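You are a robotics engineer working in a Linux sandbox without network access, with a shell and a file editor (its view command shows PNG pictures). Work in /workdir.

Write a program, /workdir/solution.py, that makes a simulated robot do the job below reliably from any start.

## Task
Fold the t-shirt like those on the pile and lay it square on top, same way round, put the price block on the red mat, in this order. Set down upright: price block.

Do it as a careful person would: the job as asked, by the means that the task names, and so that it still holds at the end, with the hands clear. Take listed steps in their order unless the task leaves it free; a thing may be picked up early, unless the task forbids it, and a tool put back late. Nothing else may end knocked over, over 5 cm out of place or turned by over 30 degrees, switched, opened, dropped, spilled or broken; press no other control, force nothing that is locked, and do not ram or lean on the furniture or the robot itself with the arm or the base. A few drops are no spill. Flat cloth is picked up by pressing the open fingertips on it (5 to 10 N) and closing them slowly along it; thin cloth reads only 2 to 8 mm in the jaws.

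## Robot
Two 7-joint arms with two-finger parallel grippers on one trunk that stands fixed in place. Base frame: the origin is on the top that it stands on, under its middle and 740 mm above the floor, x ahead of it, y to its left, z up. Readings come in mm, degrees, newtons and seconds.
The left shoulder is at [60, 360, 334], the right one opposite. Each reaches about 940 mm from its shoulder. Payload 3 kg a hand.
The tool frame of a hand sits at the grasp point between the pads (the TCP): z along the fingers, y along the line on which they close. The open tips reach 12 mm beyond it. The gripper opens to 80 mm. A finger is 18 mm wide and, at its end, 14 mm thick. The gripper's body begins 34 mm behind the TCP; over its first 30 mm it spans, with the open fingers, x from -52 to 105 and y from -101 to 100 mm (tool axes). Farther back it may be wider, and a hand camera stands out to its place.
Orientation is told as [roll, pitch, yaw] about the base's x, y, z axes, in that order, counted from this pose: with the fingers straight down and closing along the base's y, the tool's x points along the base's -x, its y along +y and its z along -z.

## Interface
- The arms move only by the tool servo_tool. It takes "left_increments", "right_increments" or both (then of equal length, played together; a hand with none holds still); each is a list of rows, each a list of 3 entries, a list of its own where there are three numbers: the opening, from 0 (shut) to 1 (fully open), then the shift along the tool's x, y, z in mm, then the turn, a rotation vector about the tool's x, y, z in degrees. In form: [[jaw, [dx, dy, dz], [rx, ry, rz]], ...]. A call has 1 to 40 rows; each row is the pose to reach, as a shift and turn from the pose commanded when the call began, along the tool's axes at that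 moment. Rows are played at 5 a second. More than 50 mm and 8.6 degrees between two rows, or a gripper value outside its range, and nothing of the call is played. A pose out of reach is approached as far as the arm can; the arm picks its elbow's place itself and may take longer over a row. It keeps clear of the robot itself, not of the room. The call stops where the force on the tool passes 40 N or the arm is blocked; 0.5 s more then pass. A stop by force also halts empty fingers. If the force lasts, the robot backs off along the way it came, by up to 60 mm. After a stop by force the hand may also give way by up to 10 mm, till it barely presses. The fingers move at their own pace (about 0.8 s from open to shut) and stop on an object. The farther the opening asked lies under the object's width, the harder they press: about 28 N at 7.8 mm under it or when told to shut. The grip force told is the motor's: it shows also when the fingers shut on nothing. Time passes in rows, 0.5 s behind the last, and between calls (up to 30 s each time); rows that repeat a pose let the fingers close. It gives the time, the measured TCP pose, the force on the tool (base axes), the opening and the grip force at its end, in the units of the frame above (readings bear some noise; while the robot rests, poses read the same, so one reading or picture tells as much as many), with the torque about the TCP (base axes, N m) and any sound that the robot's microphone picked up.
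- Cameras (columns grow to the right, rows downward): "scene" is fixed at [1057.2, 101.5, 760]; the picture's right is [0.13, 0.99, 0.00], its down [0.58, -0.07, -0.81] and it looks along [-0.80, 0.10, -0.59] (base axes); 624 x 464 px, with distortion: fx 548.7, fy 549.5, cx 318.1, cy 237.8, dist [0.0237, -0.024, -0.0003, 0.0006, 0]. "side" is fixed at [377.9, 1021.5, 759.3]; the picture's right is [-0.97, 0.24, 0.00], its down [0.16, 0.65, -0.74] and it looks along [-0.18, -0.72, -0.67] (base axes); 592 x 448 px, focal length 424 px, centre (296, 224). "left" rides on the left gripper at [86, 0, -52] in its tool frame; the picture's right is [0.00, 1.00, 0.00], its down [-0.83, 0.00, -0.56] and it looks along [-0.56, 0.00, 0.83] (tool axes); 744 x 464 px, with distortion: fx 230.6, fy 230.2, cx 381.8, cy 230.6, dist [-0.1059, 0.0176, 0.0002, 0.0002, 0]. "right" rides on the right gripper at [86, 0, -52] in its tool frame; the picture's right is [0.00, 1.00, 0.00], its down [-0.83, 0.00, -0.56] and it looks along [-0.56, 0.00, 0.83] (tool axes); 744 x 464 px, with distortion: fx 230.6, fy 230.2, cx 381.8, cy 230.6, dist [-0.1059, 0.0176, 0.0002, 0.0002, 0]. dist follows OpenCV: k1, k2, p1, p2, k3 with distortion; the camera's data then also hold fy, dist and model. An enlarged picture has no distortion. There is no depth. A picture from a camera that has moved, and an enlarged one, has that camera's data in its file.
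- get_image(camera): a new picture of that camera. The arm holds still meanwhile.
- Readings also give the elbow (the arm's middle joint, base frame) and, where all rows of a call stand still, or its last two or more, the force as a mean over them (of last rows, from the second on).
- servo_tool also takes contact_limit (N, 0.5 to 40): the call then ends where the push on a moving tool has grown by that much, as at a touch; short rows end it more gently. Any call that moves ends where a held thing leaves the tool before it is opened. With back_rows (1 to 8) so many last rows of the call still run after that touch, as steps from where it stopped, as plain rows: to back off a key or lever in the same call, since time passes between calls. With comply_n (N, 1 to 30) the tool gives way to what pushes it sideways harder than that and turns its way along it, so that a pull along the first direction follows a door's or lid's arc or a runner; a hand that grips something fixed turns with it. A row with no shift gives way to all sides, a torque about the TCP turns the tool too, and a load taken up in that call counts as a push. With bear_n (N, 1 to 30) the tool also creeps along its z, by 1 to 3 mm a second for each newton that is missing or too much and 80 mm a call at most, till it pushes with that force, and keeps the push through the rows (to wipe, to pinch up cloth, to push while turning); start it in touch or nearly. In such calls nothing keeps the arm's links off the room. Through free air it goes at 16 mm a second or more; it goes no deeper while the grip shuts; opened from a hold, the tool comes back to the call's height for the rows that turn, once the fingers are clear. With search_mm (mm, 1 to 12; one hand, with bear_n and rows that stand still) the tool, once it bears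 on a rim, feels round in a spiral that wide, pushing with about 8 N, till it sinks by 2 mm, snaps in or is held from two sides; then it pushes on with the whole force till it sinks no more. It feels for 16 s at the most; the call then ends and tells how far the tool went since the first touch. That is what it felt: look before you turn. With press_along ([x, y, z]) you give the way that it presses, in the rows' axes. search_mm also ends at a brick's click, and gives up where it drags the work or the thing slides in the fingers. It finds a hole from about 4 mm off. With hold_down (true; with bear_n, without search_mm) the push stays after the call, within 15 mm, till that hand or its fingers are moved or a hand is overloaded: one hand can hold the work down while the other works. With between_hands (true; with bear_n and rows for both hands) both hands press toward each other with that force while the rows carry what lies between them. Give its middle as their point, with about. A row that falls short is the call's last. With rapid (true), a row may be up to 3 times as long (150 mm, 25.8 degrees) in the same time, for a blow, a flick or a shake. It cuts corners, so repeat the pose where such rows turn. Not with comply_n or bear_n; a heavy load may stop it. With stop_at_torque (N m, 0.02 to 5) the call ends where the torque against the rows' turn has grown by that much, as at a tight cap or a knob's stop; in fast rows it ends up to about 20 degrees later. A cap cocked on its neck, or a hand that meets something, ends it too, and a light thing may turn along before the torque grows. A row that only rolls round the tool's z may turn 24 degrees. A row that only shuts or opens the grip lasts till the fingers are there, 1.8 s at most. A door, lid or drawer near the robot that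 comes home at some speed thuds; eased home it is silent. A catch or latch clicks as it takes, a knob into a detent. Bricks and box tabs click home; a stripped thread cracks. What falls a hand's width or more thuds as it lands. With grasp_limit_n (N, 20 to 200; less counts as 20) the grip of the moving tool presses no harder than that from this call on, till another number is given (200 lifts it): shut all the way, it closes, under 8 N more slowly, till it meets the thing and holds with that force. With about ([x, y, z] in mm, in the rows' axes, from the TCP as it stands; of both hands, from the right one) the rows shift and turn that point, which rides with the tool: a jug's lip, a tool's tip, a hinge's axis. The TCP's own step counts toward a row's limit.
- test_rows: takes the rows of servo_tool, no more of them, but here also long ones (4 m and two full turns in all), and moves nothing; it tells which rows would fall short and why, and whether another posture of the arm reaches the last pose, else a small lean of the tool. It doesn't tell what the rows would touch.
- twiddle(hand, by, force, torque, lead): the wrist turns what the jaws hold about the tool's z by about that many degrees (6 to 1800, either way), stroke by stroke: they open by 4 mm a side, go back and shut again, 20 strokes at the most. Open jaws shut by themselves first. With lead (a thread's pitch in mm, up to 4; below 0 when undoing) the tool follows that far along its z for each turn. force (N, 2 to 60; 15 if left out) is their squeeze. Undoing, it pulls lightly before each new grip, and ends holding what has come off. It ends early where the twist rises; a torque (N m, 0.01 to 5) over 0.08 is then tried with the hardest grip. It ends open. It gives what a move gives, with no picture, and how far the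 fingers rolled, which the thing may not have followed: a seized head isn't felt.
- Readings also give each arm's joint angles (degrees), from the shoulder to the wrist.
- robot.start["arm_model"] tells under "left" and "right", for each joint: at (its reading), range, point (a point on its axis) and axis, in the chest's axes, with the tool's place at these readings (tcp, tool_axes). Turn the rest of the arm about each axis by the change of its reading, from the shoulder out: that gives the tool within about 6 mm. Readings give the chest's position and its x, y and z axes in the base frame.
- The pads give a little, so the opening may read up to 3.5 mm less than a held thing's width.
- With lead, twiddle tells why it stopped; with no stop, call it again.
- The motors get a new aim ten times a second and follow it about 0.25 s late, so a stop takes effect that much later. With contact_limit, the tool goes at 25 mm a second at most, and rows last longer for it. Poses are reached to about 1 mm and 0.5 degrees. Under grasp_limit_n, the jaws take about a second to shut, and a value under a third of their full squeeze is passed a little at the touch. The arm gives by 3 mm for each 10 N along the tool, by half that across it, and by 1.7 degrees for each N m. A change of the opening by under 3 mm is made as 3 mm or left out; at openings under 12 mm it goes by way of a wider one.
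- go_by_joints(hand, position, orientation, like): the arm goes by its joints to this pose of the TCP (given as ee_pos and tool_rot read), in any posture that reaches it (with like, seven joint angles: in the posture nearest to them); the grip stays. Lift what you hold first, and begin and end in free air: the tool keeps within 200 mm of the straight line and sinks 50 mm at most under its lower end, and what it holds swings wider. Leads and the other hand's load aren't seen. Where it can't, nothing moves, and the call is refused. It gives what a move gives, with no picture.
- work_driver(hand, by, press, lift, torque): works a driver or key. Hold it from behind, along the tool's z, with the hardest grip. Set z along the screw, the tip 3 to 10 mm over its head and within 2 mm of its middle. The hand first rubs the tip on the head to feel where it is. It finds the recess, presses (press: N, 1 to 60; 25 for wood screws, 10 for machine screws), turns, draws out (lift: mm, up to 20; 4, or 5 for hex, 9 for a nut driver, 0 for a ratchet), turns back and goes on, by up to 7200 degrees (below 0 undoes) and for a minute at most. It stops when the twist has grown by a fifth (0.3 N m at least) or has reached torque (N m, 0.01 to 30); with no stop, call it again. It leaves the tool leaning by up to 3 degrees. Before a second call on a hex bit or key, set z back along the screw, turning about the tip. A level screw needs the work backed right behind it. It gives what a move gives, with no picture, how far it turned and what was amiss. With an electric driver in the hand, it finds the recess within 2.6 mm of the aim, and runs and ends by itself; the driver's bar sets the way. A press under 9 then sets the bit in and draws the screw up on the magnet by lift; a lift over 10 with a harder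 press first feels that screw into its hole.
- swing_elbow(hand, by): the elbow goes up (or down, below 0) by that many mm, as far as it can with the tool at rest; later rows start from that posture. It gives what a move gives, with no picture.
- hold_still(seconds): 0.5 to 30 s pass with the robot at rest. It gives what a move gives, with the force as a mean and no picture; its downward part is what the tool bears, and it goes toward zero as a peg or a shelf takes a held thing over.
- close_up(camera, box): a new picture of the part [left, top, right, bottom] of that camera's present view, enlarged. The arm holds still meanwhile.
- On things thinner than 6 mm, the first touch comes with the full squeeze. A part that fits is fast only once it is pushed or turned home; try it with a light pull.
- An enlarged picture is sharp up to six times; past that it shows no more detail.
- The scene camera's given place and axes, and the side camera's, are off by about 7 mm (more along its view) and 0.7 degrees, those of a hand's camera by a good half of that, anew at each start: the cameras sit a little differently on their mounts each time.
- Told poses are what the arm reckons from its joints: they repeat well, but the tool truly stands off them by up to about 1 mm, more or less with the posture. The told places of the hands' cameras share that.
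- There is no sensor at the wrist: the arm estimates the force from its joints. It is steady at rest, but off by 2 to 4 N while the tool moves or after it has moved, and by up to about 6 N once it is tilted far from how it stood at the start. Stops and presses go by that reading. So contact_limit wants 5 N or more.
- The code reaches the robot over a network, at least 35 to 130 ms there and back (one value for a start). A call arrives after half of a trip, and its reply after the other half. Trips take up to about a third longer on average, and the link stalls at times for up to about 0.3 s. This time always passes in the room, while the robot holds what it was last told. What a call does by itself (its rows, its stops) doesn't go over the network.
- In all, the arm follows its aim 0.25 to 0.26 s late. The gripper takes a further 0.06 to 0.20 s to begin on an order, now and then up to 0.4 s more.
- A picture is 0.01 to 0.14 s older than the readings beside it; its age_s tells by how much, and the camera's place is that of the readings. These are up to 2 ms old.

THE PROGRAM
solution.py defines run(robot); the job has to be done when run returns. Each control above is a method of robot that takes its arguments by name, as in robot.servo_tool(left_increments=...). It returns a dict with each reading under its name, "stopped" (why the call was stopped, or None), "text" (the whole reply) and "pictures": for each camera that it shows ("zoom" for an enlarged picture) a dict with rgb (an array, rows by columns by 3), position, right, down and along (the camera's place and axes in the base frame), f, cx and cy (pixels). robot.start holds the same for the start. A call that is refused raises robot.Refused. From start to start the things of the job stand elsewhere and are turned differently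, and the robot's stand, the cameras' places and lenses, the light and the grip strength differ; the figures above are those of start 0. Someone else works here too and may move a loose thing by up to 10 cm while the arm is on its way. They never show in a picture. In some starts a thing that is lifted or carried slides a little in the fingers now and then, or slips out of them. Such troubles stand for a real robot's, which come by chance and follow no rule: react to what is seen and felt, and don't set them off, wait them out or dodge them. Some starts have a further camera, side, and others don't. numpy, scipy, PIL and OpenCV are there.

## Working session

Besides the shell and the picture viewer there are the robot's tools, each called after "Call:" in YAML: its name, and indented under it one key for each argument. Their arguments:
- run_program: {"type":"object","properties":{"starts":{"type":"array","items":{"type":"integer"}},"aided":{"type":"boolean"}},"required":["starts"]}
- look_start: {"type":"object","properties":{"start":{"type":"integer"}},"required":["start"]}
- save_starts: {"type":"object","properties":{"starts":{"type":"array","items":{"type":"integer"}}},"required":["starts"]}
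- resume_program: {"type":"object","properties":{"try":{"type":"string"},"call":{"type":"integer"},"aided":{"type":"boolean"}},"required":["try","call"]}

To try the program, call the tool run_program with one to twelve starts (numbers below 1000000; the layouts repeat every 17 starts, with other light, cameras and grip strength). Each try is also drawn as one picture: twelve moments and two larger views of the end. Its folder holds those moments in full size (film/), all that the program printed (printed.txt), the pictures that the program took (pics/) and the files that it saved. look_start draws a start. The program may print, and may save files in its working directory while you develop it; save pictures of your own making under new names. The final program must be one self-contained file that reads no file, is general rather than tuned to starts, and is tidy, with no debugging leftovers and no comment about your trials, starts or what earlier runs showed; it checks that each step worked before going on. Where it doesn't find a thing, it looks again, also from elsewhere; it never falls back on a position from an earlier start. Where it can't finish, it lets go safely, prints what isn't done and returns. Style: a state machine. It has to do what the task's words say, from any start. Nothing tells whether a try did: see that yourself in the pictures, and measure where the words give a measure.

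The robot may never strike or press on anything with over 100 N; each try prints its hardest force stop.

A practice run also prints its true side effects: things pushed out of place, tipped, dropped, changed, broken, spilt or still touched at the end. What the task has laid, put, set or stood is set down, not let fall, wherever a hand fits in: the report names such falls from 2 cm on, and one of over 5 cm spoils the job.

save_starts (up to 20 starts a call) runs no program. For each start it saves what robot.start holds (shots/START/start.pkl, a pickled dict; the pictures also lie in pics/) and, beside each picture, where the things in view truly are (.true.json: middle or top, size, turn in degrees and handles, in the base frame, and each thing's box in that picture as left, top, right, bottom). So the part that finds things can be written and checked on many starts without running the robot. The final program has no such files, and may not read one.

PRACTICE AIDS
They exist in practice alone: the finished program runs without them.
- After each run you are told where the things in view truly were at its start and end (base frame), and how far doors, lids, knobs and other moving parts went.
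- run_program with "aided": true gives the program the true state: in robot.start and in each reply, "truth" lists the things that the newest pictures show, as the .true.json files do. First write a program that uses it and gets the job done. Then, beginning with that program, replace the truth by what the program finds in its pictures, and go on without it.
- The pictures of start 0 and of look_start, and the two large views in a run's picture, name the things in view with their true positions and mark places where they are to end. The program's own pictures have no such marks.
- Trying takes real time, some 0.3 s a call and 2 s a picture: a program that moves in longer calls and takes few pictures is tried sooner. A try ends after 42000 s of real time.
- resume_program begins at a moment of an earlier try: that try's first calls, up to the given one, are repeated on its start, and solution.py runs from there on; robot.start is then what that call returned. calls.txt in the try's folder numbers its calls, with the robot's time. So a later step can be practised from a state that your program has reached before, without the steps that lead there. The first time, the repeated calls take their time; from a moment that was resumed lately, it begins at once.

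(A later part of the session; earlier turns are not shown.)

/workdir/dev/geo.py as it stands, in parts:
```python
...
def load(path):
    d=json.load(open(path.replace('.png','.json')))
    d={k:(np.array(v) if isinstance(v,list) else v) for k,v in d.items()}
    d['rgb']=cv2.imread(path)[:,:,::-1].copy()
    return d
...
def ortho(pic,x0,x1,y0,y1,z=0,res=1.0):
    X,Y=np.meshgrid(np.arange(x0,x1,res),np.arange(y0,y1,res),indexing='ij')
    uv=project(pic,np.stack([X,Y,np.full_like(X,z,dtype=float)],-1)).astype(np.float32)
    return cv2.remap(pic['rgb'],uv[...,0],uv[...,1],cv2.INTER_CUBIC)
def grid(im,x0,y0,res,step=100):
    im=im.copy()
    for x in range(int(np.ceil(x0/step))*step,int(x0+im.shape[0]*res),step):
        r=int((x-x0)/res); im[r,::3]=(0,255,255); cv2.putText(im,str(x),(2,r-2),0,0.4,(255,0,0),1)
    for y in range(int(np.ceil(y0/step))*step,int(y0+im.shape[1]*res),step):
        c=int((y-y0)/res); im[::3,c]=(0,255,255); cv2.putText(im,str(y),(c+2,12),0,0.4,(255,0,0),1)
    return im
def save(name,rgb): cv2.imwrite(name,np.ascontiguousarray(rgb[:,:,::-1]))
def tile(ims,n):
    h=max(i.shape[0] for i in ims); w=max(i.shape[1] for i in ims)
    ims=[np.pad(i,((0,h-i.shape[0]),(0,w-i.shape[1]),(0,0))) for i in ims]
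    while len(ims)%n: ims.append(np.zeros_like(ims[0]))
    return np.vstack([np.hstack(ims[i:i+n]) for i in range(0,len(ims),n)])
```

```bash
cd /workdir && ls && ls src dev runs && wc -l src/*.py dev/*.py && cat src/00_head.py src/10_arm.py
```

```text
dev
mk.sh
pics
runs
shots
solution.py
src
start0
dev:
base.py
devtools.py
e1.py
e2.py
e3.py
e4.py
e5.py
fake.py
geo.py
kin0.py
sheet.py
t1.py

runs:
002_start0
003_start0
005_start0
005_start17
005_start34
005_start51
006_start0
007_start0
007_start10
007_start11
007_start13
007_start15
007_start5
007_start7
007_start8

src:
00_head.py
10_arm.py
20_body.py
30_picture.py
   60 src/00_head.py
  142 src/10_arm.py
  231 src/20_body.py
   34 src/30_picture.py
   94 dev/base.py
   20 dev/devtools.py
   14 dev/e1.py
   16 dev/e2.py
   41 dev/e3.py
   36 dev/e4.py
   64 dev/e5.py
   43 dev/fake.py
   35 dev/geo.py
   38 dev/kin0.py
   14 dev/sheet.py
   22 dev/t1.py
  904 total
"""Fold a crumpled t-shirt, lay it on the pile, then put the price block on the red mat.

Lengths are in mm and angles in degrees, in the robot's base frame, unless said otherwise.
"""
import itertools

import cv2
import numpy as np
from scipy import ndimage, optimize
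from scipy.spatial.transform import Rotation

HANDS = ("left", "right")
SIDE = {"left": 1, "right": -1}
OTHER = {"left": "right", "right": "left"}
UP = np.array([0.0, 0.0, 1.0])
POINTING_DOWN = np.diag([-1.0, 1.0, -1.0])


class Setback(Exception):
    """A step did not work out; the state machine decides how to go on."""


def unit(v):
    v = np.asarray(v, float)
    return v / (np.linalg.norm(v) + 1e-12)


def heading(v):
    return float(np.degrees(np.arctan2(v[1], v[0])))


def direction(angle):
    return np.array([np.cos(np.radians(angle)), np.sin(np.radians(angle))])


def leftward(v):
    return np.array([-v[1], v[0]])


def wrap(angle, period=360.0):
    return (angle + period / 2) % period - period / 2


def at(xy, z):
    return np.array([xy[0], xy[1], z], float)


def turn(axis, angle):
    return Rotation.from_rotvec(unit(axis) * np.radians(angle)).as_matrix()


def tool(yaw, pitch=0.0, roll=0.0):
    """Tool axes. The camera faces `yaw`; a positive pitch swings the fingers toward the camera."""
    return Rotation.from_euler("xyz", [roll, pitch, yaw], degrees=True).as_matrix() @ POINTING_DOWN


def tool_angles(axes):
    return Rotation.from_matrix(axes @ POINTING_DOWN).as_euler("xyz", degrees=True)


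# ---------------------------------------------------------------------------- arm model

class Arm:
    """Kinematics and a sphere model of one arm; all methods take a batch of postures."""

    def __init__(self, model, chest, chest_axes):
        frame = np.array(chest_axes, float).T
        self.zero = np.array(model["at"], float)
        self.low, self.high = np.array(model["range"], float).T
        self.points = np.array(model["point"]) @ frame.T + chest
        self.axes = np.array([unit(a) for a in model["axis"]]) @ frame.T
        self.tcp = frame @ model["tcp"] + chest
        self.tool_axes = Rotation.from_matrix(frame @ np.array(model["tool_axes"]).T).as_matrix()
        self.cross = np.array([np.cross(np.eye(3), a) for a in self.axes])
        self.base = self.points[0, :2]
        self._place_spheres()

    def _place_spheres(self):
        p, a = self.points, self.axes
        upper = p[2] - p[1]
        fore = a[4] * ((p[4] - p[3]) @ a[4])

        def in_tool(x, y, z):
            return self.tcp + self.tool_axes @ [x, y, z]

        spheres = [(0, at(self.base, 60), 76), (0, at(self.base - [55, 0], 20), 88), (0, at(self.base, 140), 66),
                   (1, at(self.base, 220), 72), (1, p[1] + 55 * a[1], 68), (1, p[1] - 55 * a[1], 68),
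                   (2, p[1] + 0.35 * upper, 68), (2, p[1] + 0.6 * upper, 60), (3, p[1] + 0.85 * upper, 62),
                   (3, p[3] + 48 * a[3], 60), (3, p[3] - 48 * a[3], 60),
                   (4, p[4] - 0.85 * fore, 62), (4, p[4] - 0.65 * fore, 58), (5, p[4] - 0.45 * fore, 66)]
        for s in (-1, 1):
            spheres += [(5, p[4] - 0.22 * fore + s * 45 * a[5], 48), (5, p[4] + s * 42 * a[5], 56)]
        spheres += [(6, in_tool(0, 0, -245), 50), (6, in_tool(0, 0, -190), 50), (7, in_tool(0, 0, -130), 62)]
        self.first_hand_sphere = len(spheres)
        spheres += [(7, in_tool(0, y, -66), 34) for y in (-72, -36, 0, 36, 72)]
        spheres += [(7, in_tool(-35, 0, -55), 22), (7, in_tool(50, 0, -62), 18), (7, in_tool(88, 0, -54), 20),
                    (7, in_tool(0, 0, -18), 17)]
        self.link = np.array([s[0] for s in spheres])
        self.centres = np.array([s[1] for s in spheres])
        self.radii = np.array([s[2] for s in spheres], float)

    def _links(self, q):
        angle = np.radians(q - self.zero)[:, :, None, None]
        spin = np.eye(3) + np.sin(angle) * self.cross + (1 - np.cos(angle)) * (self.cross @ self.cross)
        shift = self.points - np.einsum("njab,jb->nja", spin, self.points)
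        rot, pos = np.empty((len(q), 8, 3, 3)), np.zeros((len(q), 8, 3))
        rot[:, 0] = np.eye(3)
        for j in range(7):
            pos[:, j + 1] = pos[:, j] + np.einsum("nab,nb->na", rot[:, j], shift[:, j])
            rot[:, j + 1] = rot[:, j] @ spin[:, j]
        return rot, pos

    def pose(self, q):
        rot, pos = self._links(q)
        return rot[:, 7] @ self.tcp + pos[:, 7], rot[:, 7] @ self.tool_axes

    def spheres(self, q):
        rot, pos = self._links(q)
        return np.einsum("nsab,sb->nsa", rot[:, self.link], self.centres) + pos[:, self.link]

    def step(self, q, position, axes, limit=25.0):
        """One least-squares step toward a pose, as the servo takes it; also gives the miss before it."""
        rot, pos = self._links(q)
        tcp = rot[:, 7] @ self.tcp + pos[:, 7]
        joint_axes = np.einsum("njab,jb->nja", rot[:, :7], self.axes)
        joint_points = np.einsum("njab,jb->nja", rot[:, :7], self.points) + pos[:, :7]
        jac = np.concatenate([np.cross(joint_axes, tcp[:, None] - joint_points) / 300, joint_axes], 2)
        twist = Rotation.from_matrix(axes @ (rot[:, 7] @ self.tool_axes).transpose(0, 2, 1)).as_rotvec()
        error = np.concatenate([(position - tcp) / 300, twist], 1)
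        gram = jac.transpose(0, 2, 1) @ jac + 1e-4 * np.eye(6)
        dq = np.degrees(jac @ np.linalg.solve(gram, error[:, :, None]))[:, :, 0]
        dq *= np.minimum(1, limit / (np.abs(dq).max(1, keepdims=True) + 1e-9))
        return np.clip(q + dq, self.low, self.high), 300 * np.linalg.norm(error, axis=1)

    def seeds(self, position):
        """Postures from which to search for a pose: the elbow up, and swung to either side."""
        sign = np.sign(self.axes[0, 2])
        bearing = sign * heading(position[:2] - self.base)
        return np.array([[bearing + swing, -15, -swing, 135, 0, 55, -45] for swing in (0, -30, 30, -60, 60)], float)

    def solve(self, q, position, axes):
        """Postures that reach the poses, found from the postures q, and by how much they miss."""
        q = np.clip(q, self.low, self.high)
        now = self.pose(q)[1]
        local = now.transpose(0, 2, 1) @ axes
        roll = np.degrees(np.arctan2(local[:, 1, 0] - local[:, 0, 1], local[:, 0, 0] + local[:, 1, 1]))
        middle = (self.low[6] + self.high[6]) / 2
        q[:, 6] = middle + wrap(q[:, 6] + roll * np.sign(self.axes[6] @ self.tool_axes[:, 2]) - middle)
        for _ in range(14):
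            q, miss = self.step(q, position, axes)
        return q, miss

    def follow(self, q, positions, axes):
        """Postures along paths of poses (batch by row), and the worst miss on each."""
        postures = []
        for k in range(positions.shape[1]):
            q, _ = self.step(q, positions[:, k], axes[:, k])
            q, _ = self.step(q, positions[:, k], axes[:, k])
            postures.append(q)
        postures = np.stack(postures, 1)
        reached = self.pose(postures.reshape(-1, 7))[0].reshape(positions.shape)
        return postures, np.linalg.norm(reached - positions, axis=2).max(1)


class Room:
    """Clearances of the arms from themselves, the trunk, the walls, the table and the things on it."""

    TRUNK = np.array([[0, 0, 15, 46], [25, 0, 80, 32], [-20, 0, 80, 36], [-75, 0, 80, 36]]
                     + [[-0.22 * z, 0, z, 22] for z in range(120, 1000, 40)], float)

    def __init__(self, arms):
        self.arms = arms
        self.back_wall = -190.0
        self.side_walls = [-560.0, 900.0]
        self.things = np.zeros((0, 4))

    def clearance(self, hand, q):
        """Least free distance of each posture; near a joint's limit, a degree counts as 3 mm."""
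        arm = self.arms[hand]
        centres, radii = arm.spheres(q), arm.radii
        moving, wrist = arm.link >= 2, arm.link >= 5
        c, r = centres[:, moving], radii[moving]
        fixed = np.vstack([self.TRUNK, self.things])
        gaps = [(np.linalg.norm(c[:, :, None] - fixed[:, :3], axis=3) - r[:, None] - fixed[:, 3]).min((1, 2)),
                (c[:, :, 0] - r).min(1) - self.back_wall,
                (c[:, :, 1] - r).min(1) - self.side_walls[0],
                self.side_walls[1] - (c[:, :, 1] + r).max(1),
                3 * (centres[:, :-1, 2] - radii[:-1])[:, moving[:-1]].min(1),
                3 * np.minimum(q - arm.low, arm.high - q).min(1)]
        foot = arm.link <= 1
        own = np.linalg.norm(centres[:, wrist, None] - centres[:, None, foot], axis=3)
        gaps.append((own - radii[wrist, None] - radii[foot]).min((1, 2)))
        return np.min(gaps, 0)

    def between(self, q):
        """Least free distance between the two arms, for postures that are taken together."""
        left, right = self.arms["left"], self.arms["right"]
        a, b = left.spheres(q["left"]), right.spheres(q["right"])
        square = (a ** 2).sum(2)[:, :, None] + (b ** 2).sum(2)[:, None] - 2 * a @ b.transpose(0, 2, 1)
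        return (np.sqrt(np.maximum(square, 0)) - left.radii[:, None] - right.radii).min((1, 2))
```

```bash
cd /workdir && cat src/20_body.py src/30_picture.py dev/devtools.py dev/e5.py mk.sh
```

```text
# ---------------------------------------------------------------------------- motion

class Way:
    """A waypoint of one hand. What is left out stays as it was; `step` is the travel per row."""

    def __init__(self, position=None, axes=None, jaw=None, step=45.0, rows=1):
        self.position = None if position is None else np.array(position, float)
        self.axes, self.jaw, self.step, self.rows = axes, jaw, step, rows


def filled(ways, position, axes, jaw):
    """The waypoints with nothing left out."""
    full = []
    for way in ways:
        position = position if way.position is None else way.position
        axes = axes if way.axes is None else way.axes
        jaw = jaw if way.jaw is None else way.jaw
        full.append(Way(position, axes, jaw, way.step, way.rows))
    return full


def rows_needed(a, b, step=None, spin=7.5):
    angle = np.degrees(Rotation.from_matrix(a.axes.T @ b.axes).magnitude())
    return int(np.ceil(max(np.linalg.norm(b.position - a.position) / (step or b.step), angle / spin, 1)))


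def sampled(ways, counts):
    """Positions, axes and openings of the rows that lead through the waypoints, from the first on."""
    positions, axes, jaws = [], [], []
    for a, b, count in zip(ways, ways[1:], counts):
        share = np.arange(1, count + 1)[:, None] / count
        twist = Rotation.from_matrix(a.axes.T @ b.axes).as_rotvec()
        positions.append(a.position + share * (b.position - a.position))
        axes.append(a.axes @ Rotation.from_rotvec(share * twist).as_matrix())
        jaws += [b.jaw] * count
    return np.concatenate(positions), np.concatenate(axes), jaws


class Plan:
    """For each hand that takes part: the option chosen, its waypoints and the posture to begin in."""

    def __init__(self, option, ways, posture, clearance):
        self.option, self.ways, self.posture, self.clearance = option, ways, posture, clearance


class Body:
    """The robot's two arms: readings, planned moves and pictures."""

    AMPLE = 35.0

    def __init__(self, robot):
        self.robot = robot
        self.reading = dict(robot.start)
        chest = np.array(self.reading["chest position"], float)
        self.arms = {h: Arm(robot.start["arm_model"][h], chest, self.reading["chest axes"]) for h in HANDS}
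        self.room = Room(self.arms)
        self.jaw = {h: 1.0 if self.gap(h) > 20 else 0.0 for h in HANDS}
        self.aim = {h: None for h in HANDS}

    def position(self, hand):
        return np.array(self.reading[hand + "_ee_pos"], float)

    def axes(self, hand):
        roll, pitch, yaw = self.reading[hand + "_tool_rot"]
        return tool(yaw, pitch, roll)

    def posture(self, hand):
        return np.array(self.reading[hand + "_joint angles"], float)

    def gap(self, hand):
        return self.reading[hand + "_finger_gap"]

    def force(self, hand):
        return np.array(self.reading[hand + "_contact_force"], float)

    def here(self, hand):
        """The pose last commanded; after a stop, the measured one."""
        position, axes = self.aim[hand] or (self.position(hand), self.axes(hand))
        return Way(position, axes, self.jaw[hand])

    def call(self, control, **arguments):
        reply = getattr(self.robot, control)(**arguments)
        self.reading.update(reply)
        return reply

    def picture(self, camera):
        return Picture(self.call("get_image", camera=camera)["pictures"][camera])

    def wait(self, seconds):
        self.call("hold_still", seconds=seconds)

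    def move(self, ways, **options):
        """Plays the hands' waypoints in step with each other; gives the reason if it was stopped."""
        length = max(len(w) for w in ways.values())
        full = {}
        for hand, given in ways.items():
            now = self.here(hand)
            full[hand] = [now] + filled(list(given) + [Way()] * (length - len(given)), now.position, now.axes, now.jaw)
        counts = [max(max(rows_needed(w[k], w[k + 1]), w[k + 1].rows) for w in full.values()) for k in range(length)]
        paths = {hand: sampled(w, counts) for hand, w in full.items()}
        for first in range(0, sum(counts), 40):
            rows = {}
            for hand, (positions, axes, jaws) in paths.items():
                now, part = self.here(hand), slice(first, first + 40)
                shifts = (positions[part] - now.position) @ now.axes
                turns = Rotation.from_matrix(now.axes.T @ axes[part]).as_rotvec(degrees=True)
                rows[hand + "_increments"] = [[float(j), s.tolist(), t.tolist()]
                                              for j, s, t in zip(jaws[part], shifts, turns)]
                self.aim[hand], self.jaw[hand] = (positions[part][-1], axes[part][-1]), jaws[part][-1]
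            stopped = self.call("servo_tool", **rows, **options)["stopped"]
            for hand in paths:
                if stopped or "bear_n" in options or np.linalg.norm(self.aim[hand][0] - self.position(hand)) > 8:
                    self.aim[hand] = None
            if stopped:
                return stopped
        return None

    def plan(self, options, costs=None, placed=(), others=None):
        """Picks, for each hand, the list of waypoints and the posture that keep clearest.

        Hands in `placed` go on from where they are; the others begin at their first waypoint in any posture.
        A hand that takes no part stays where it is, or in the posture given in `others`.
        """
        full = {}
        for hand, lists in options.items():
            now = self.here(hand)
            full[hand] = [filled(([now] if hand in placed else ways[:1]) + list(ways), now.position, now.axes, now.jaw)
                          for ways in lists]
        everything = [ways for lists in full.values() for ways in lists]
        counts = [max(rows_needed(w[k], w[k + 1], 50.0, 15.0) for w in everything) for k in range(len(everything[0]) - 1)]
        ranked = {}
        for hand in HANDS:
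            if hand in full:
                ranked[hand] = self._rank(hand, full[hand], counts, (costs or {}).get(hand), hand in placed)
            else:
                still = (others or {}).get(hand, self.posture(hand))
                ranked[hand] = [(0.0, self.AMPLE, None, np.tile(still, (sum(counts), 1)))]
        best = None
        for pair in itertools.product(*ranked.values()):
            cost = sum(entry[0] for entry in pair)
            if best is not None and min(entry[1] for entry in pair) - cost <= best[0]:
                continue
            clear = min(self.room.between({h: e[3] for h, e in zip(HANDS, pair)}).min(), *(e[1] for e in pair))
            if best is None or clear - cost > best[0]:
                best = (clear - cost, clear, dict(zip(HANDS, pair)))
        chosen = {hand: best[2][hand] for hand in options}
        return Plan({h: e[2] for h, e in chosen.items()}, {h: options[h][e[2]] for h, e in chosen.items()},
                    {h: e[3][0] for h, e in chosen.items()}, best[1])

    def _rank(self, hand, lists, counts, costs, placed):
        arm = self.arms[hand]
        paths = [sampled(ways, counts) for ways in lists]
        seeds = self.posture(hand)[None] if placed else arm.seeds(lists[0][0].position)
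        index = np.repeat(np.arange(len(lists)), len(seeds))
        positions, axes = np.array([p[0] for p in paths])[index], np.array([p[1] for p in paths])[index]
        q = np.tile(seeds, (len(lists), 1))
        if not placed:
            q, _ = arm.solve(q, positions[:, 0], axes[:, 0])
        postures, miss = arm.follow(q, positions, axes)
        clear = self.room.clearance(hand, postures.reshape(-1, 7)).reshape(len(index), -1).min(1)
        clear = np.minimum(clear, self.AMPLE) - np.where(miss > 3, 50 + miss, 0)
        cost = 0.02 * np.abs(postures[:, 0] - self.posture(hand)).max(1)
        if costs is not None:
            cost = cost + np.array(costs, float)[index]
        return [(cost[i], clear[i], index[i], postures[i]) for i in np.argsort(cost - clear)[:24]]

    def _sweep(self, hand, a, b, floor):
        """Least clearance on the way by the joints between two postures."""
        q = np.linspace(a, b, 16)
        clear = np.minimum(self.room.clearance(hand, q),
                           self.room.between({hand: q, OTHER[hand]: self.posture(OTHER[hand])[None]}))
        clear = np.minimum(clear, 2 * (self.arms[hand].pose(q)[0][:, 2] - floor) + self.AMPLE)
        return clear[1:-1].min() - min(clear[0], clear[-1], self.AMPLE - 15)

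    def _stopovers(self, hand, goal):
        """Postures that lead to the goal with the most room, the goal included."""
        arm, now = self.arms[hand], self.posture(hand)
        ends = arm.pose(np.array([now, goal]))[0]
        floor = min(ends[:, 2].min(), 130)
        best = (self._sweep(hand, now, goal, floor), [goal])
        lifted = [arm.solve(q[None].copy(), at(p + 60 * unit(at(p[:2] - arm.base, 0)), max(p[2] + 100, 280)),
                            arm.pose(q[None])[1])[0][0] for q, p in zip((now, goal), ends)]
        for stops in ([lifted[0]], [lifted[1]], lifted, [self.rest_posture(hand)],
                      [lifted[0], self.rest_posture(hand), lifted[1]]):
            if best[0] > -8:
                break
            chain = [now] + stops + [goal]
            margin = min(self._sweep(hand, a, b, floor) for a, b in zip(chain, chain[1:]))
            if margin > best[0]:
                best = (margin, stops + [goal])
        return best

    def rest_posture(self, hand):
        """The arm straight ahead of its own base, the hand high and clear of the middle."""
        arm = self.arms[hand]
        position = at(arm.base + [400, 0], 360)
        return arm.solve(arm.seeds(position)[:1], position, tool(0))[0][0]

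    def travel(self, hand, goal):
        """Takes an arm by its joints to a posture."""
        if np.abs(goal - self.posture(hand)).max() < 1.5:
            return
        for q in self._stopovers(hand, goal)[1]:
            position, axes = (value[0] for value in self.arms[hand].pose(q[None]))
            self.aim[hand] = None
            try:
                stopped = self.call("go_by_joints", hand=hand, position=position.tolist(),
                                    orientation=tool_angles(axes).tolist(), like=q.tolist())["stopped"]
            except self.robot.Refused as refusal:
                print("REFUSED", refusal)
                stopped = self.move({hand: [Way(position, axes)]})
            if stopped:
                raise Setback("the %s arm was stopped: %s" % (hand, stopped))

    def rest(self, hand):
        self.travel(hand, self.rest_posture(hand))

    def begin(self, plan, placed=()):
        """Brings the arms to the postures that a plan begins in, the one with the freer way first."""
        hands = [h for h in plan.posture if h not in placed]
        if len(hands) == 2:
            def room_left(hand):
                pair = {hand: plan.posture[hand][None], OTHER[hand]: self.posture(OTHER[hand])[None]}
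                return min(self.room.between(pair)[0], 60) + min(self._stopovers(hand, plan.posture[hand])[0], 0)
            hands.sort(key=room_left, reverse=True)
            if room_left(hands[0]) < 10:
                self.rest(hands[1])
        for hand in hands:
            self.travel(hand, plan.posture[hand])


# ---------------------------------------------------------------------------- pictures

class Picture:
    """A picture with its camera's geometry."""

    def __init__(self, data):
        self.rgb = np.asarray(data["rgb"])
        self.position = np.array(data["position"], float)
        self.frame = np.array([data["right"], data["down"], data["along"]], float)
        self.focal = np.array([data["f"], data.get("fy", data["f"])])
        self.centre = np.array([data["cx"], data["cy"]])
        self.dist = np.array(data.get("dist", np.zeros(5)), float)

    def project(self, points):
        """Pixels of points; those behind the camera or far off its axis land outside the picture."""
        local = (np.asarray(points, float) - self.position) @ self.frame.T
        depth = np.maximum(local[..., 2], 1e-3)
        x, y = local[..., 0] / depth, local[..., 1] / depth
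        r2 = x * x + y * y
        k1, k2, p1, p2, k3 = self.dist
        scale = 1 + r2 * (k1 + r2 * (k2 + r2 * k3))
        bent = np.stack([x * scale + 2 * p1 * x * y + p2 * (r2 + 2 * x * x),
                         y * scale + p1 * (r2 + 2 * y * y) + 2 * p2 * x * y], -1)
        widest = 1.5 * ((self.centre / self.focal) ** 2).sum()
        return np.where((r2 < widest)[..., None], bent * self.focal + self.centre, -1e4)

    def rays(self, pixels):
        matrix = np.array([[self.focal[0], 0, self.centre[0]], [0, self.focal[1], self.centre[1]], [0, 0, 1]])
        flat = cv2.undistortPointsIter(np.array(pixels, float).reshape(-1, 1, 2), matrix, self.dist, None, None,
                                       (cv2.TERM_CRITERIA_COUNT, 30, 0))[:, 0]
        rays = np.column_stack([flat, np.ones(len(flat))]) @ self.frame
        return rays / np.linalg.norm(rays, axis=1, keepdims=True)


import time, pickle
class Logged:
    def __init__(self, robot):
        self._r = robot; self.start = robot.start; self.Refused = robot.Refused; self.n=0; self.t=robot.start["clock"]; self.quiet=False
    def __getattr__(self, name):
        def call(**kw):
            t=time.time()
            r = getattr(self._r, name)(**kw)
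            self.n+=1
            with open("log.pkl", "ab") as f: pickle.dump((name, kw, {k: v for k, v in r.items() if k != "pictures"}), f)
            if "clock" in r and name not in ("get_image","close_up"):
                hs=[h for h in HANDS if h+"_increments" in kw or kw.get("hand")==h]
                print("  #%d %s t=%.1f (+%.1f, real %.0f)"%(self.n,name[:5],r["clock"],r["clock"]-self.t,time.time()-t), *["%s %s %s F%s gap %s/%s"%(h[0].upper(),np.round(r[h+"_ee_pos"]).astype(int).tolist(),np.round(r[h+"_tool_rot"]).astype(int).tolist(),np.round(r[h+"_contact_force"]).astype(int).tolist(),r[h+"_finger_gap"],r[h+"_grip_force"]) for h in hs], r["stopped"] or "", flush=True)
            self.t=r.get("clock",self.t)
            return r
        return call
def tshirt(b):
    t=[t for t in b.reading["truth"] if t["name"]=="yellow t-shirt"][0]
    print("  truth",{k:t[k] for k in ("centre","own_corners","neck","lies_open","top_z")})
    return t
def close(b,hands,mode=0):
    j=b.jaw[hands[0]]
    seq={0:[j*0.5,0,0],1:[0,0,0],2:[j*0.75,j*0.5,j*0.3,0,0],3:[j*0.5,0,0]}[mode]
    b.move({h:[Way(jaw=s) for s in seq] for h in hands},**({"grasp_limit_n":60} if mode==3 else {}))
def topview(b,hand="left",xy=(260,0),z=380):
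    b.rest(OTHER[hand])
    p=b.plan({hand:[[Way(at(np.array(xy)+[42,0],z),tool(0,34),1.0)]]}); b.begin(p)
    if b.jaw[hand]<1: b.move({hand:[Way(jaw=1.0)]})
    b.picture(hand); b.call("close_up",camera=hand,box=[190,80,570,370]); return tshirt(b)
def spin_to(b,holder,tip,want):
    p=b.position(holder); d=wrap(want-heading(tip-p))
    arm=b.arms[holder]; q=b.posture(holder)[6]; s=np.sign(arm.axes[6]@UP)
    opts=[x for x in (d,d-360,d+360) if arm.low[6]+8<q+s*x<arm.high[6]-8] or [np.clip(q+s*d,arm.low[6]+8,arm.high[6]-8)*s-q*s]
    d=min(opts,key=abs); print("spin",d)
    R=b.axes(holder); n=int(abs(d)//20)+1
    b.move({holder:[Way(axes=turn(UP,d*(i+1)/n)@R) for i in range(n)]+[Way(rows=4)]})
def air(b,holder,idx,mode,inward=8,up=22):
    g=OTHER[holder]; s=SIDE[holder]
    b.picture(holder); b.picture("scene"); t=tshirt(b); tip=np.array(t["own_corners"][idx])
    spin_to(b,holder,tip,-90*s)
    p=b.plan({g:[[Way([360,-260*s,260],tool(90*s,-75),1.0)]]}); print("look",p.clearance); b.begin(p)
    b.picture(g); b.picture("scene"); t=tshirt(b); tip=np.array(t["own_corners"][idx])
    a=heading(b.position(holder)-tip); print("radial",a)
    a=90*s+np.clip(wrap(a-90*s),-30,30)
    goal=tip+at(direction(a)*inward,up)
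    R=tool(a,-80)
    b.move({g:[Way(goal-90*R[:,2],R,0.8),Way(goal,step=25)]}); b.picture(g)
    close(b,[g],mode); b.picture(g)
    return g,a
def run(robot):
    robot=Logged(robot); b=Body(robot); b.room.back_wall=-230
    key=int(round(tshirt(b)["centre"][0]*1000+tshirt(b)["centre"][1]))
    var={232913:0,216910:1,183939:2,247948:3,183905:4,257955:5,253948:6,236945:7}.get(key,0); print("variant",var)
    mode=var%4
    b.rest("right"); b.rest("left")
    t=tshirt(b); c=np.array(t["own_corners"][3])[:2]; out=unit(c-np.array(t["centre"])[:2]); c=c+8*out
    hang=np.array([360,90,690.])
    opts=[[Way(at(c,100),tool(heading(out)+d),0.5),Way(at(c,15)),Way(at(c,200)),Way(hang)] for d in (0,180,45,-45,135,-135)]
    p=b.plan({"left":opts},{"left":[0,0,10,10,10,10]}); print(p.clearance,p.option); b.begin(p)
    b.move({"left":[Way(at(c,30),jaw=0.5),Way(at(c,14.5),step=8)]})
    close(b,["left"],mode)
    b.move({"left":p.ways["left"][2:]+[Way(rows=3)]})
    if var<6:
        g,a=air(b,"left",1,mode)
        b.move({"left":[Way([360,150,520]),Way([360,150,470]),Way(jaw=1.0),Way([400,300,520])],"right":[Way([360,-90,400],tool(a,-30)),Way([360,-90,520],tool(a)),Way(),Way([360,-90,640])]})
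        b.move({"right":[Way(rows=5)]})
        b.rest("left")
        g,a=air(b,"right",0,mode,inward=15,up=15)
        L=tool(-90); Rr=tool(90)
        b.move({"left":[Way([360,150,480],tool(a)),Way(rows=3)],"right":[Way([360,-130,480]),Way()]})
        b.picture("scene"); b.picture("side"); b.picture("left"); b.picture("right"); tshirt(b)
        w=145
    else:
        g,a=air(b,"left",2,mode,inward=0,up=10)
        b.move({"left":[Way([360,180,480]),Way(rows=3)],"right":[Way([360,-180,480],tool(a)),Way()]})
        b.picture("scene"); b.picture("side"); b.picture("left"); b.picture("right"); tshirt(b)
        w=180
    print([ (h,b.posture(h),b.room.clearance(h,b.posture(h)[None])) for h in HANDS])
    opts={h:[[Way([520,SIDE[h]*w,400]),Way([480,SIDE[h]*w,200]),Way([x,SIDE[h]*w,35],turn([0,1,0],tl)@b.axes(h),step=30)] for x in (150,) for tl in (0,15,30,40)] for h in HANDS}
    p=b.plan(opts,placed=HANDS); print(p.clearance,p.option)
    b.move(p.ways); b.picture("scene"); tshirt(b)
    b.move({h:[Way(jaw=0.6),Way(),Way(b.here(h).position+[120,0,150])] for h in HANDS})
    b.rest("right"); topview(b)
    b.wait(2); b.wait(2)
#!/bin/sh
# usage: mk.sh dev/file.py  -> builds solution.py from the library and an experiment
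cd /workdir; cat src/[0-8]*.py dev/devtools.py "$@" > solution.py; python3 -m py_compile solution.py; rm -rf __pycache__
```

```bash
cd /workdir && ls runs/007_start8/pics runs/007_start8/film; cat runs/007_start8/calls.txt | cut -c1-150; tail -20 runs/007_start8/printed.txt | cut -c1-330; cat dev/sheet.py dev/geo.py
```

```text
runs/007_start8/film:
00_0s.png
01_6s.png
02_15s.png
03_19s.png
04_26s.png
05_26s.png
06_36s.png
07_42s.png
08_42s.png
09_47s.png
10_54s.png
11_57s.png

runs/007_start8/pics:
000_left.json
000_left.png
000_right.json
000_right.png
000_scene.json
000_scene.png
000_side.json
000_side.png
009_left.json
009_left.png
010_scene.json
010_scene.png
014_right.json
014_right.png
015_scene.json
015_scene.png
017_right.json
017_right.png
020_right.json
020_right.png
022_scene.json
022_scene.png
023_side.json
023_side.png
024_left.json
024_left.png
025_right.json
025_right.png
028_scene.json
028_scene.png
034_left.json
034_left.png
035_zoom.json
035_zoom.png
1 2.4 s go_by_joints
2 3.9 s go_by_joints
3 5.9 s go_by_joints
4 7.3 s servo_tool
5 14.7 s servo_tool
6 19.3 s servo_tool
7 19.4 s get_image
8 19.5 s get_image
9 22.1 s servo_tool
10 26.3 s go_by_joints
11 26.4 s get_image
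12 26.4 s get_image
13 29.0 s servo_tool
14 29.0 s get_image
15 32.8 s servo_tool
16 32.9 s get_image
17 36.3 s servo_tool
18 36.4 s get_image
19 36.5 s get_image
20 36.6 s get_image
21 36.7 s get_image
22 42.0 s servo_tool
23 42.1 s get_image
24 44.7 s servo_tool
25 47.3 s go_by_joints
26 50.4 s go_by_joints
27 51.5 s servo_tool
28 51.6 s get_image
29 51.7 s close_up
30 54.3 s hold_still
31 56.9 s hold_still
  #9 servo t=22.1 (+2.8, real 61) L [364, 92, 688] [0, 0, -77] F[1, 1, 1] gap 7.5/15.8 
look 13.349293031025923
  #10 go_by t=26.3 (+4.2, real 86) R [360, -260, 260] [1, -75, 90] F[0, 3, 0] gap 80.0/0.0 
  truth {'centre': [371.0, 64.0, 476.0], 'own_corners': [[345.0, 129.0, 427.0], [426.0, 41.0, 269.0], [364.0, 25.0, 266.0], [366.0, 81.0, 677.0]], 'neck': [329.0, 86.0, 475.0], 'lies_open': 0.11, 'top_z': 695.0}
radial 90.0859006545491
  #13 servo t=29.0 (+2.7, real 48) R [364, 26, 278] [-1, -80, 91] F[1, 3, 0] gap 64.1/0.1 
  #15 servo t=32.8 (+3.8, real 69) R [364, 25, 278] [-1, -80, 91] F[1, 3, 0] gap 3.5/32.8 
  #17 servo t=36.3 (+3.5, real 65) L [362, 181, 478] [0, 0, -77] F[1, 1, 1] gap 7.5/15.9 R [359, -180, 481] [0, 0, 90] F[0, 2, -1] gap 3.5/32.9 
  truth {'centre': [366.0, 22.0, 358.0], 'own_corners': [[377.0, 192.0, 208.0], [356.0, -96.0, 154.0], [358.0, -188.0, 473.0], [365.0, 170.0, 467.0]], 'neck': [343.0, 0.0, 334.0], 'lies_open': 0.18, 'top_z': 489.0}
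[('left', array([ 31.1, -37.2,  -0.5, 132. ,   0. ,  85.4, -46. ]), array([89.20081367])), ('right', array([ 10.7, -39.4,  14.3, 131.9,   9.1,  86.5, -68.5]), array([60.54780954]))]
16.289459885387828 {'left': np.int64(3), 'right': np.int64(3)}
  #22 servo t=42.0 (+5.7, real 117) L [151, 179, 35] [-40, 8, -80] F[-1, -2, 1] gap 7.2/15.6 R [151, -178, 35] [40, 0, 90] F[0, 0, 2] gap 3.5/32.7 stopped in row 22 (left hand): the force on the tool passed its limit at 63 N (the readings are from after the stop); the commanded pose is now the measured one
  truth {'centre': [257.0, 20.0, 10.0], 'own_corners': [[425.0, 206.0, 3.0], [477.0, -106.0, 9.0], [145.0, -186.0, 30.0], [145.0, 168.0, 24.0]], 'neck': [246.0, -4.0, 2.0], 'lies_open': 0.67, 'top_z': 48.0}
  #24 servo t=44.7 (+2.7, real 32) L [270, 179, 185] [-40, 8, -80] F[-1, 1, 1] gap 48.1/0.0 R [271, -178, 186] [39, 0, 90] F[-1, 0, 3] gap 48.1/0.1 
  #25 go_by t=47.3 (+2.6, real 2) R [460, -360, 360] [0, 0, 0] F[0, 1, 0] gap 48.1/0.2 
  #26 go_by t=50.4 (+3.1, real 2) L [302, 0, 381] [0, 34, 0] F[-1, 0, 2] gap 48.1/0.1 
  #27 servo t=51.5 (+1.1, real 1) L [302, 0, 380] [0, 34, 0] F[-1, 0, 2] gap 80.0/0.1 
  truth {'centre': [258.0, 19.0, 9.0], 'own_corners': [[425.0, 206.0, 3.0], [477.0, -105.0, 10.0], [141.0, -199.0, 12.0], [141.0, 171.0, 16.0]], 'neck': [246.0, -3.0, 2.0], 'lies_open': 0.68, 'top_z': 40.0}
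  #30 hold_ t=54.3 (+2.8, real 2) 
  #31 hold_ t=56.9 (+2.6, real 2) 
import sys,glob,os
from geo import *
d=sorted(glob.glob('/workdir/runs/'+sys.argv[1]+'*'))[-1]
pat=sys.argv[2] if len(sys.argv)>2 else 'pics/*.png'
n=int(sys.argv[3]) if len(sys.argv)>3 else 3
sc=float(sys.argv[4]) if len(sys.argv)>4 else 0.8
lo=int(sys.argv[5]) if len(sys.argv)>5 else 0
hi=int(sys.argv[6]) if len(sys.argv)>6 else 1000
fs=[f for f in sorted(glob.glob(d+'/'+pat)) if not os.path.basename(f).startswith('000_')][lo:hi]
ims=[]
for f in fs:
    im=cv2.imread(f)[:,:,::-1]; im=cv2.resize(im,None,fx=sc,fy=sc,interpolation=cv2.INTER_AREA).copy()
    cv2.putText(im,os.path.basename(f)[:-4],(5,18),0,0.55,(255,0,255),2); ims.append(im)
save('/tmp/s.png',tile(ims,n)); print(d,len(fs))
import cv2, numpy as np, json, pickle
def load(path):
    d=json.load(open(path.replace('.png','.json')))
    d={k:(np.array(v) if isinstance(v,list) else v) for k,v in d.items()}
    d['rgb']=cv2.imread(path)[:,:,::-1].copy()
    return d
def project(pic,P):
    d=np.asarray(P,float)-pic['position']
    z=d@pic['along']; ok=z>1; z=np.where(ok,z,1)
    x=d@pic['right']/z; y=d@pic['down']/z
    r2=x*x+y*y
    if 'dist' in pic and pic['dist'] is not None:
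        k1,k2,p1,p2,k3=pic['dist']
        ok&=r2<(8 if pic['f']<300 else 1.0)
        s=1+k1*r2+k2*r2**2+k3*r2**3
        x,y=x*s+2*p1*x*y+p2*(r2+2*x*x), y*s+p1*(r2+2*y*y)+2*p2*x*y
    u=pic['f']*x+pic['cx']; v=pic.get('fy',pic['f'])*y+pic['cy']
    return np.stack([np.where(ok,u,-1e4),np.where(ok,v,-1e4)],-1)
def ortho(pic,x0,x1,y0,y1,z=0,res=1.0):
    X,Y=np.meshgrid(np.arange(x0,x1,res),np.arange(y0,y1,res),indexing='ij')
    uv=project(pic,np.stack([X,Y,np.full_like(X,z,dtype=float)],-1)).astype(np.float32)
    return cv2.remap(pic['rgb'],uv[...,0],uv[...,1],cv2.INTER_CUBIC)
def grid(im,x0,y0,res,step=100):
    im=im.copy()
    for x in range(int(np.ceil(x0/step))*step,int(x0+im.shape[0]*res),step):
        r=int((x-x0)/res); im[r,::3]=(0,255,255); cv2.putText(im,str(x),(2,r-2),0,0.4,(255,0,0),1)
    for y in range(int(np.ceil(y0/step))*step,int(y0+im.shape[1]*res),step):
        c=int((y-y0)/res); im[::3,c]=(0,255,255); cv2.putText(im,str(y),(c+2,12),0,0.4,(255,0,0),1)
    return im
def save(name,rgb): cv2.imwrite(name,np.ascontiguousarray(rgb[:,:,::-1]))
def tile(ims,n):
    h=max(i.shape[0] for i in ims); w=max(i.shape[1] for i in ims)
    ims=[np.pad(i,((0,h-i.shape[0]),(0,w-i.shape[1]),(0,0))) for i in ims]
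    while len(ims)%n: ims.append(np.zeros_like(ims[0]))
    return np.vstack([np.hstack(ims[i:i+n]) for i in range(0,len(ims),n)])
```

```bash
cd /workdir/dev && python3 -c "
from geo import *
ims=[]
for s in (8,15):
    d='/workdir/runs/007_start%d/pics/'%s
    import glob
    fs=sorted(glob.glob(d+'*_left.png'))
    p=load(fs[-1])
    o=grid(ortho(p,50,550,-300,300,0,1.0),50,-300,1.0)
    ims.append(o)
for s in (8,15):
    d='/workdir/runs/007_start%d/pics/'%s
    ims.append(load(d+'022_scene.png')['rgb'])
save('/tmp/s.png',tile(ims,2))
"
```

```text
(no output)
```

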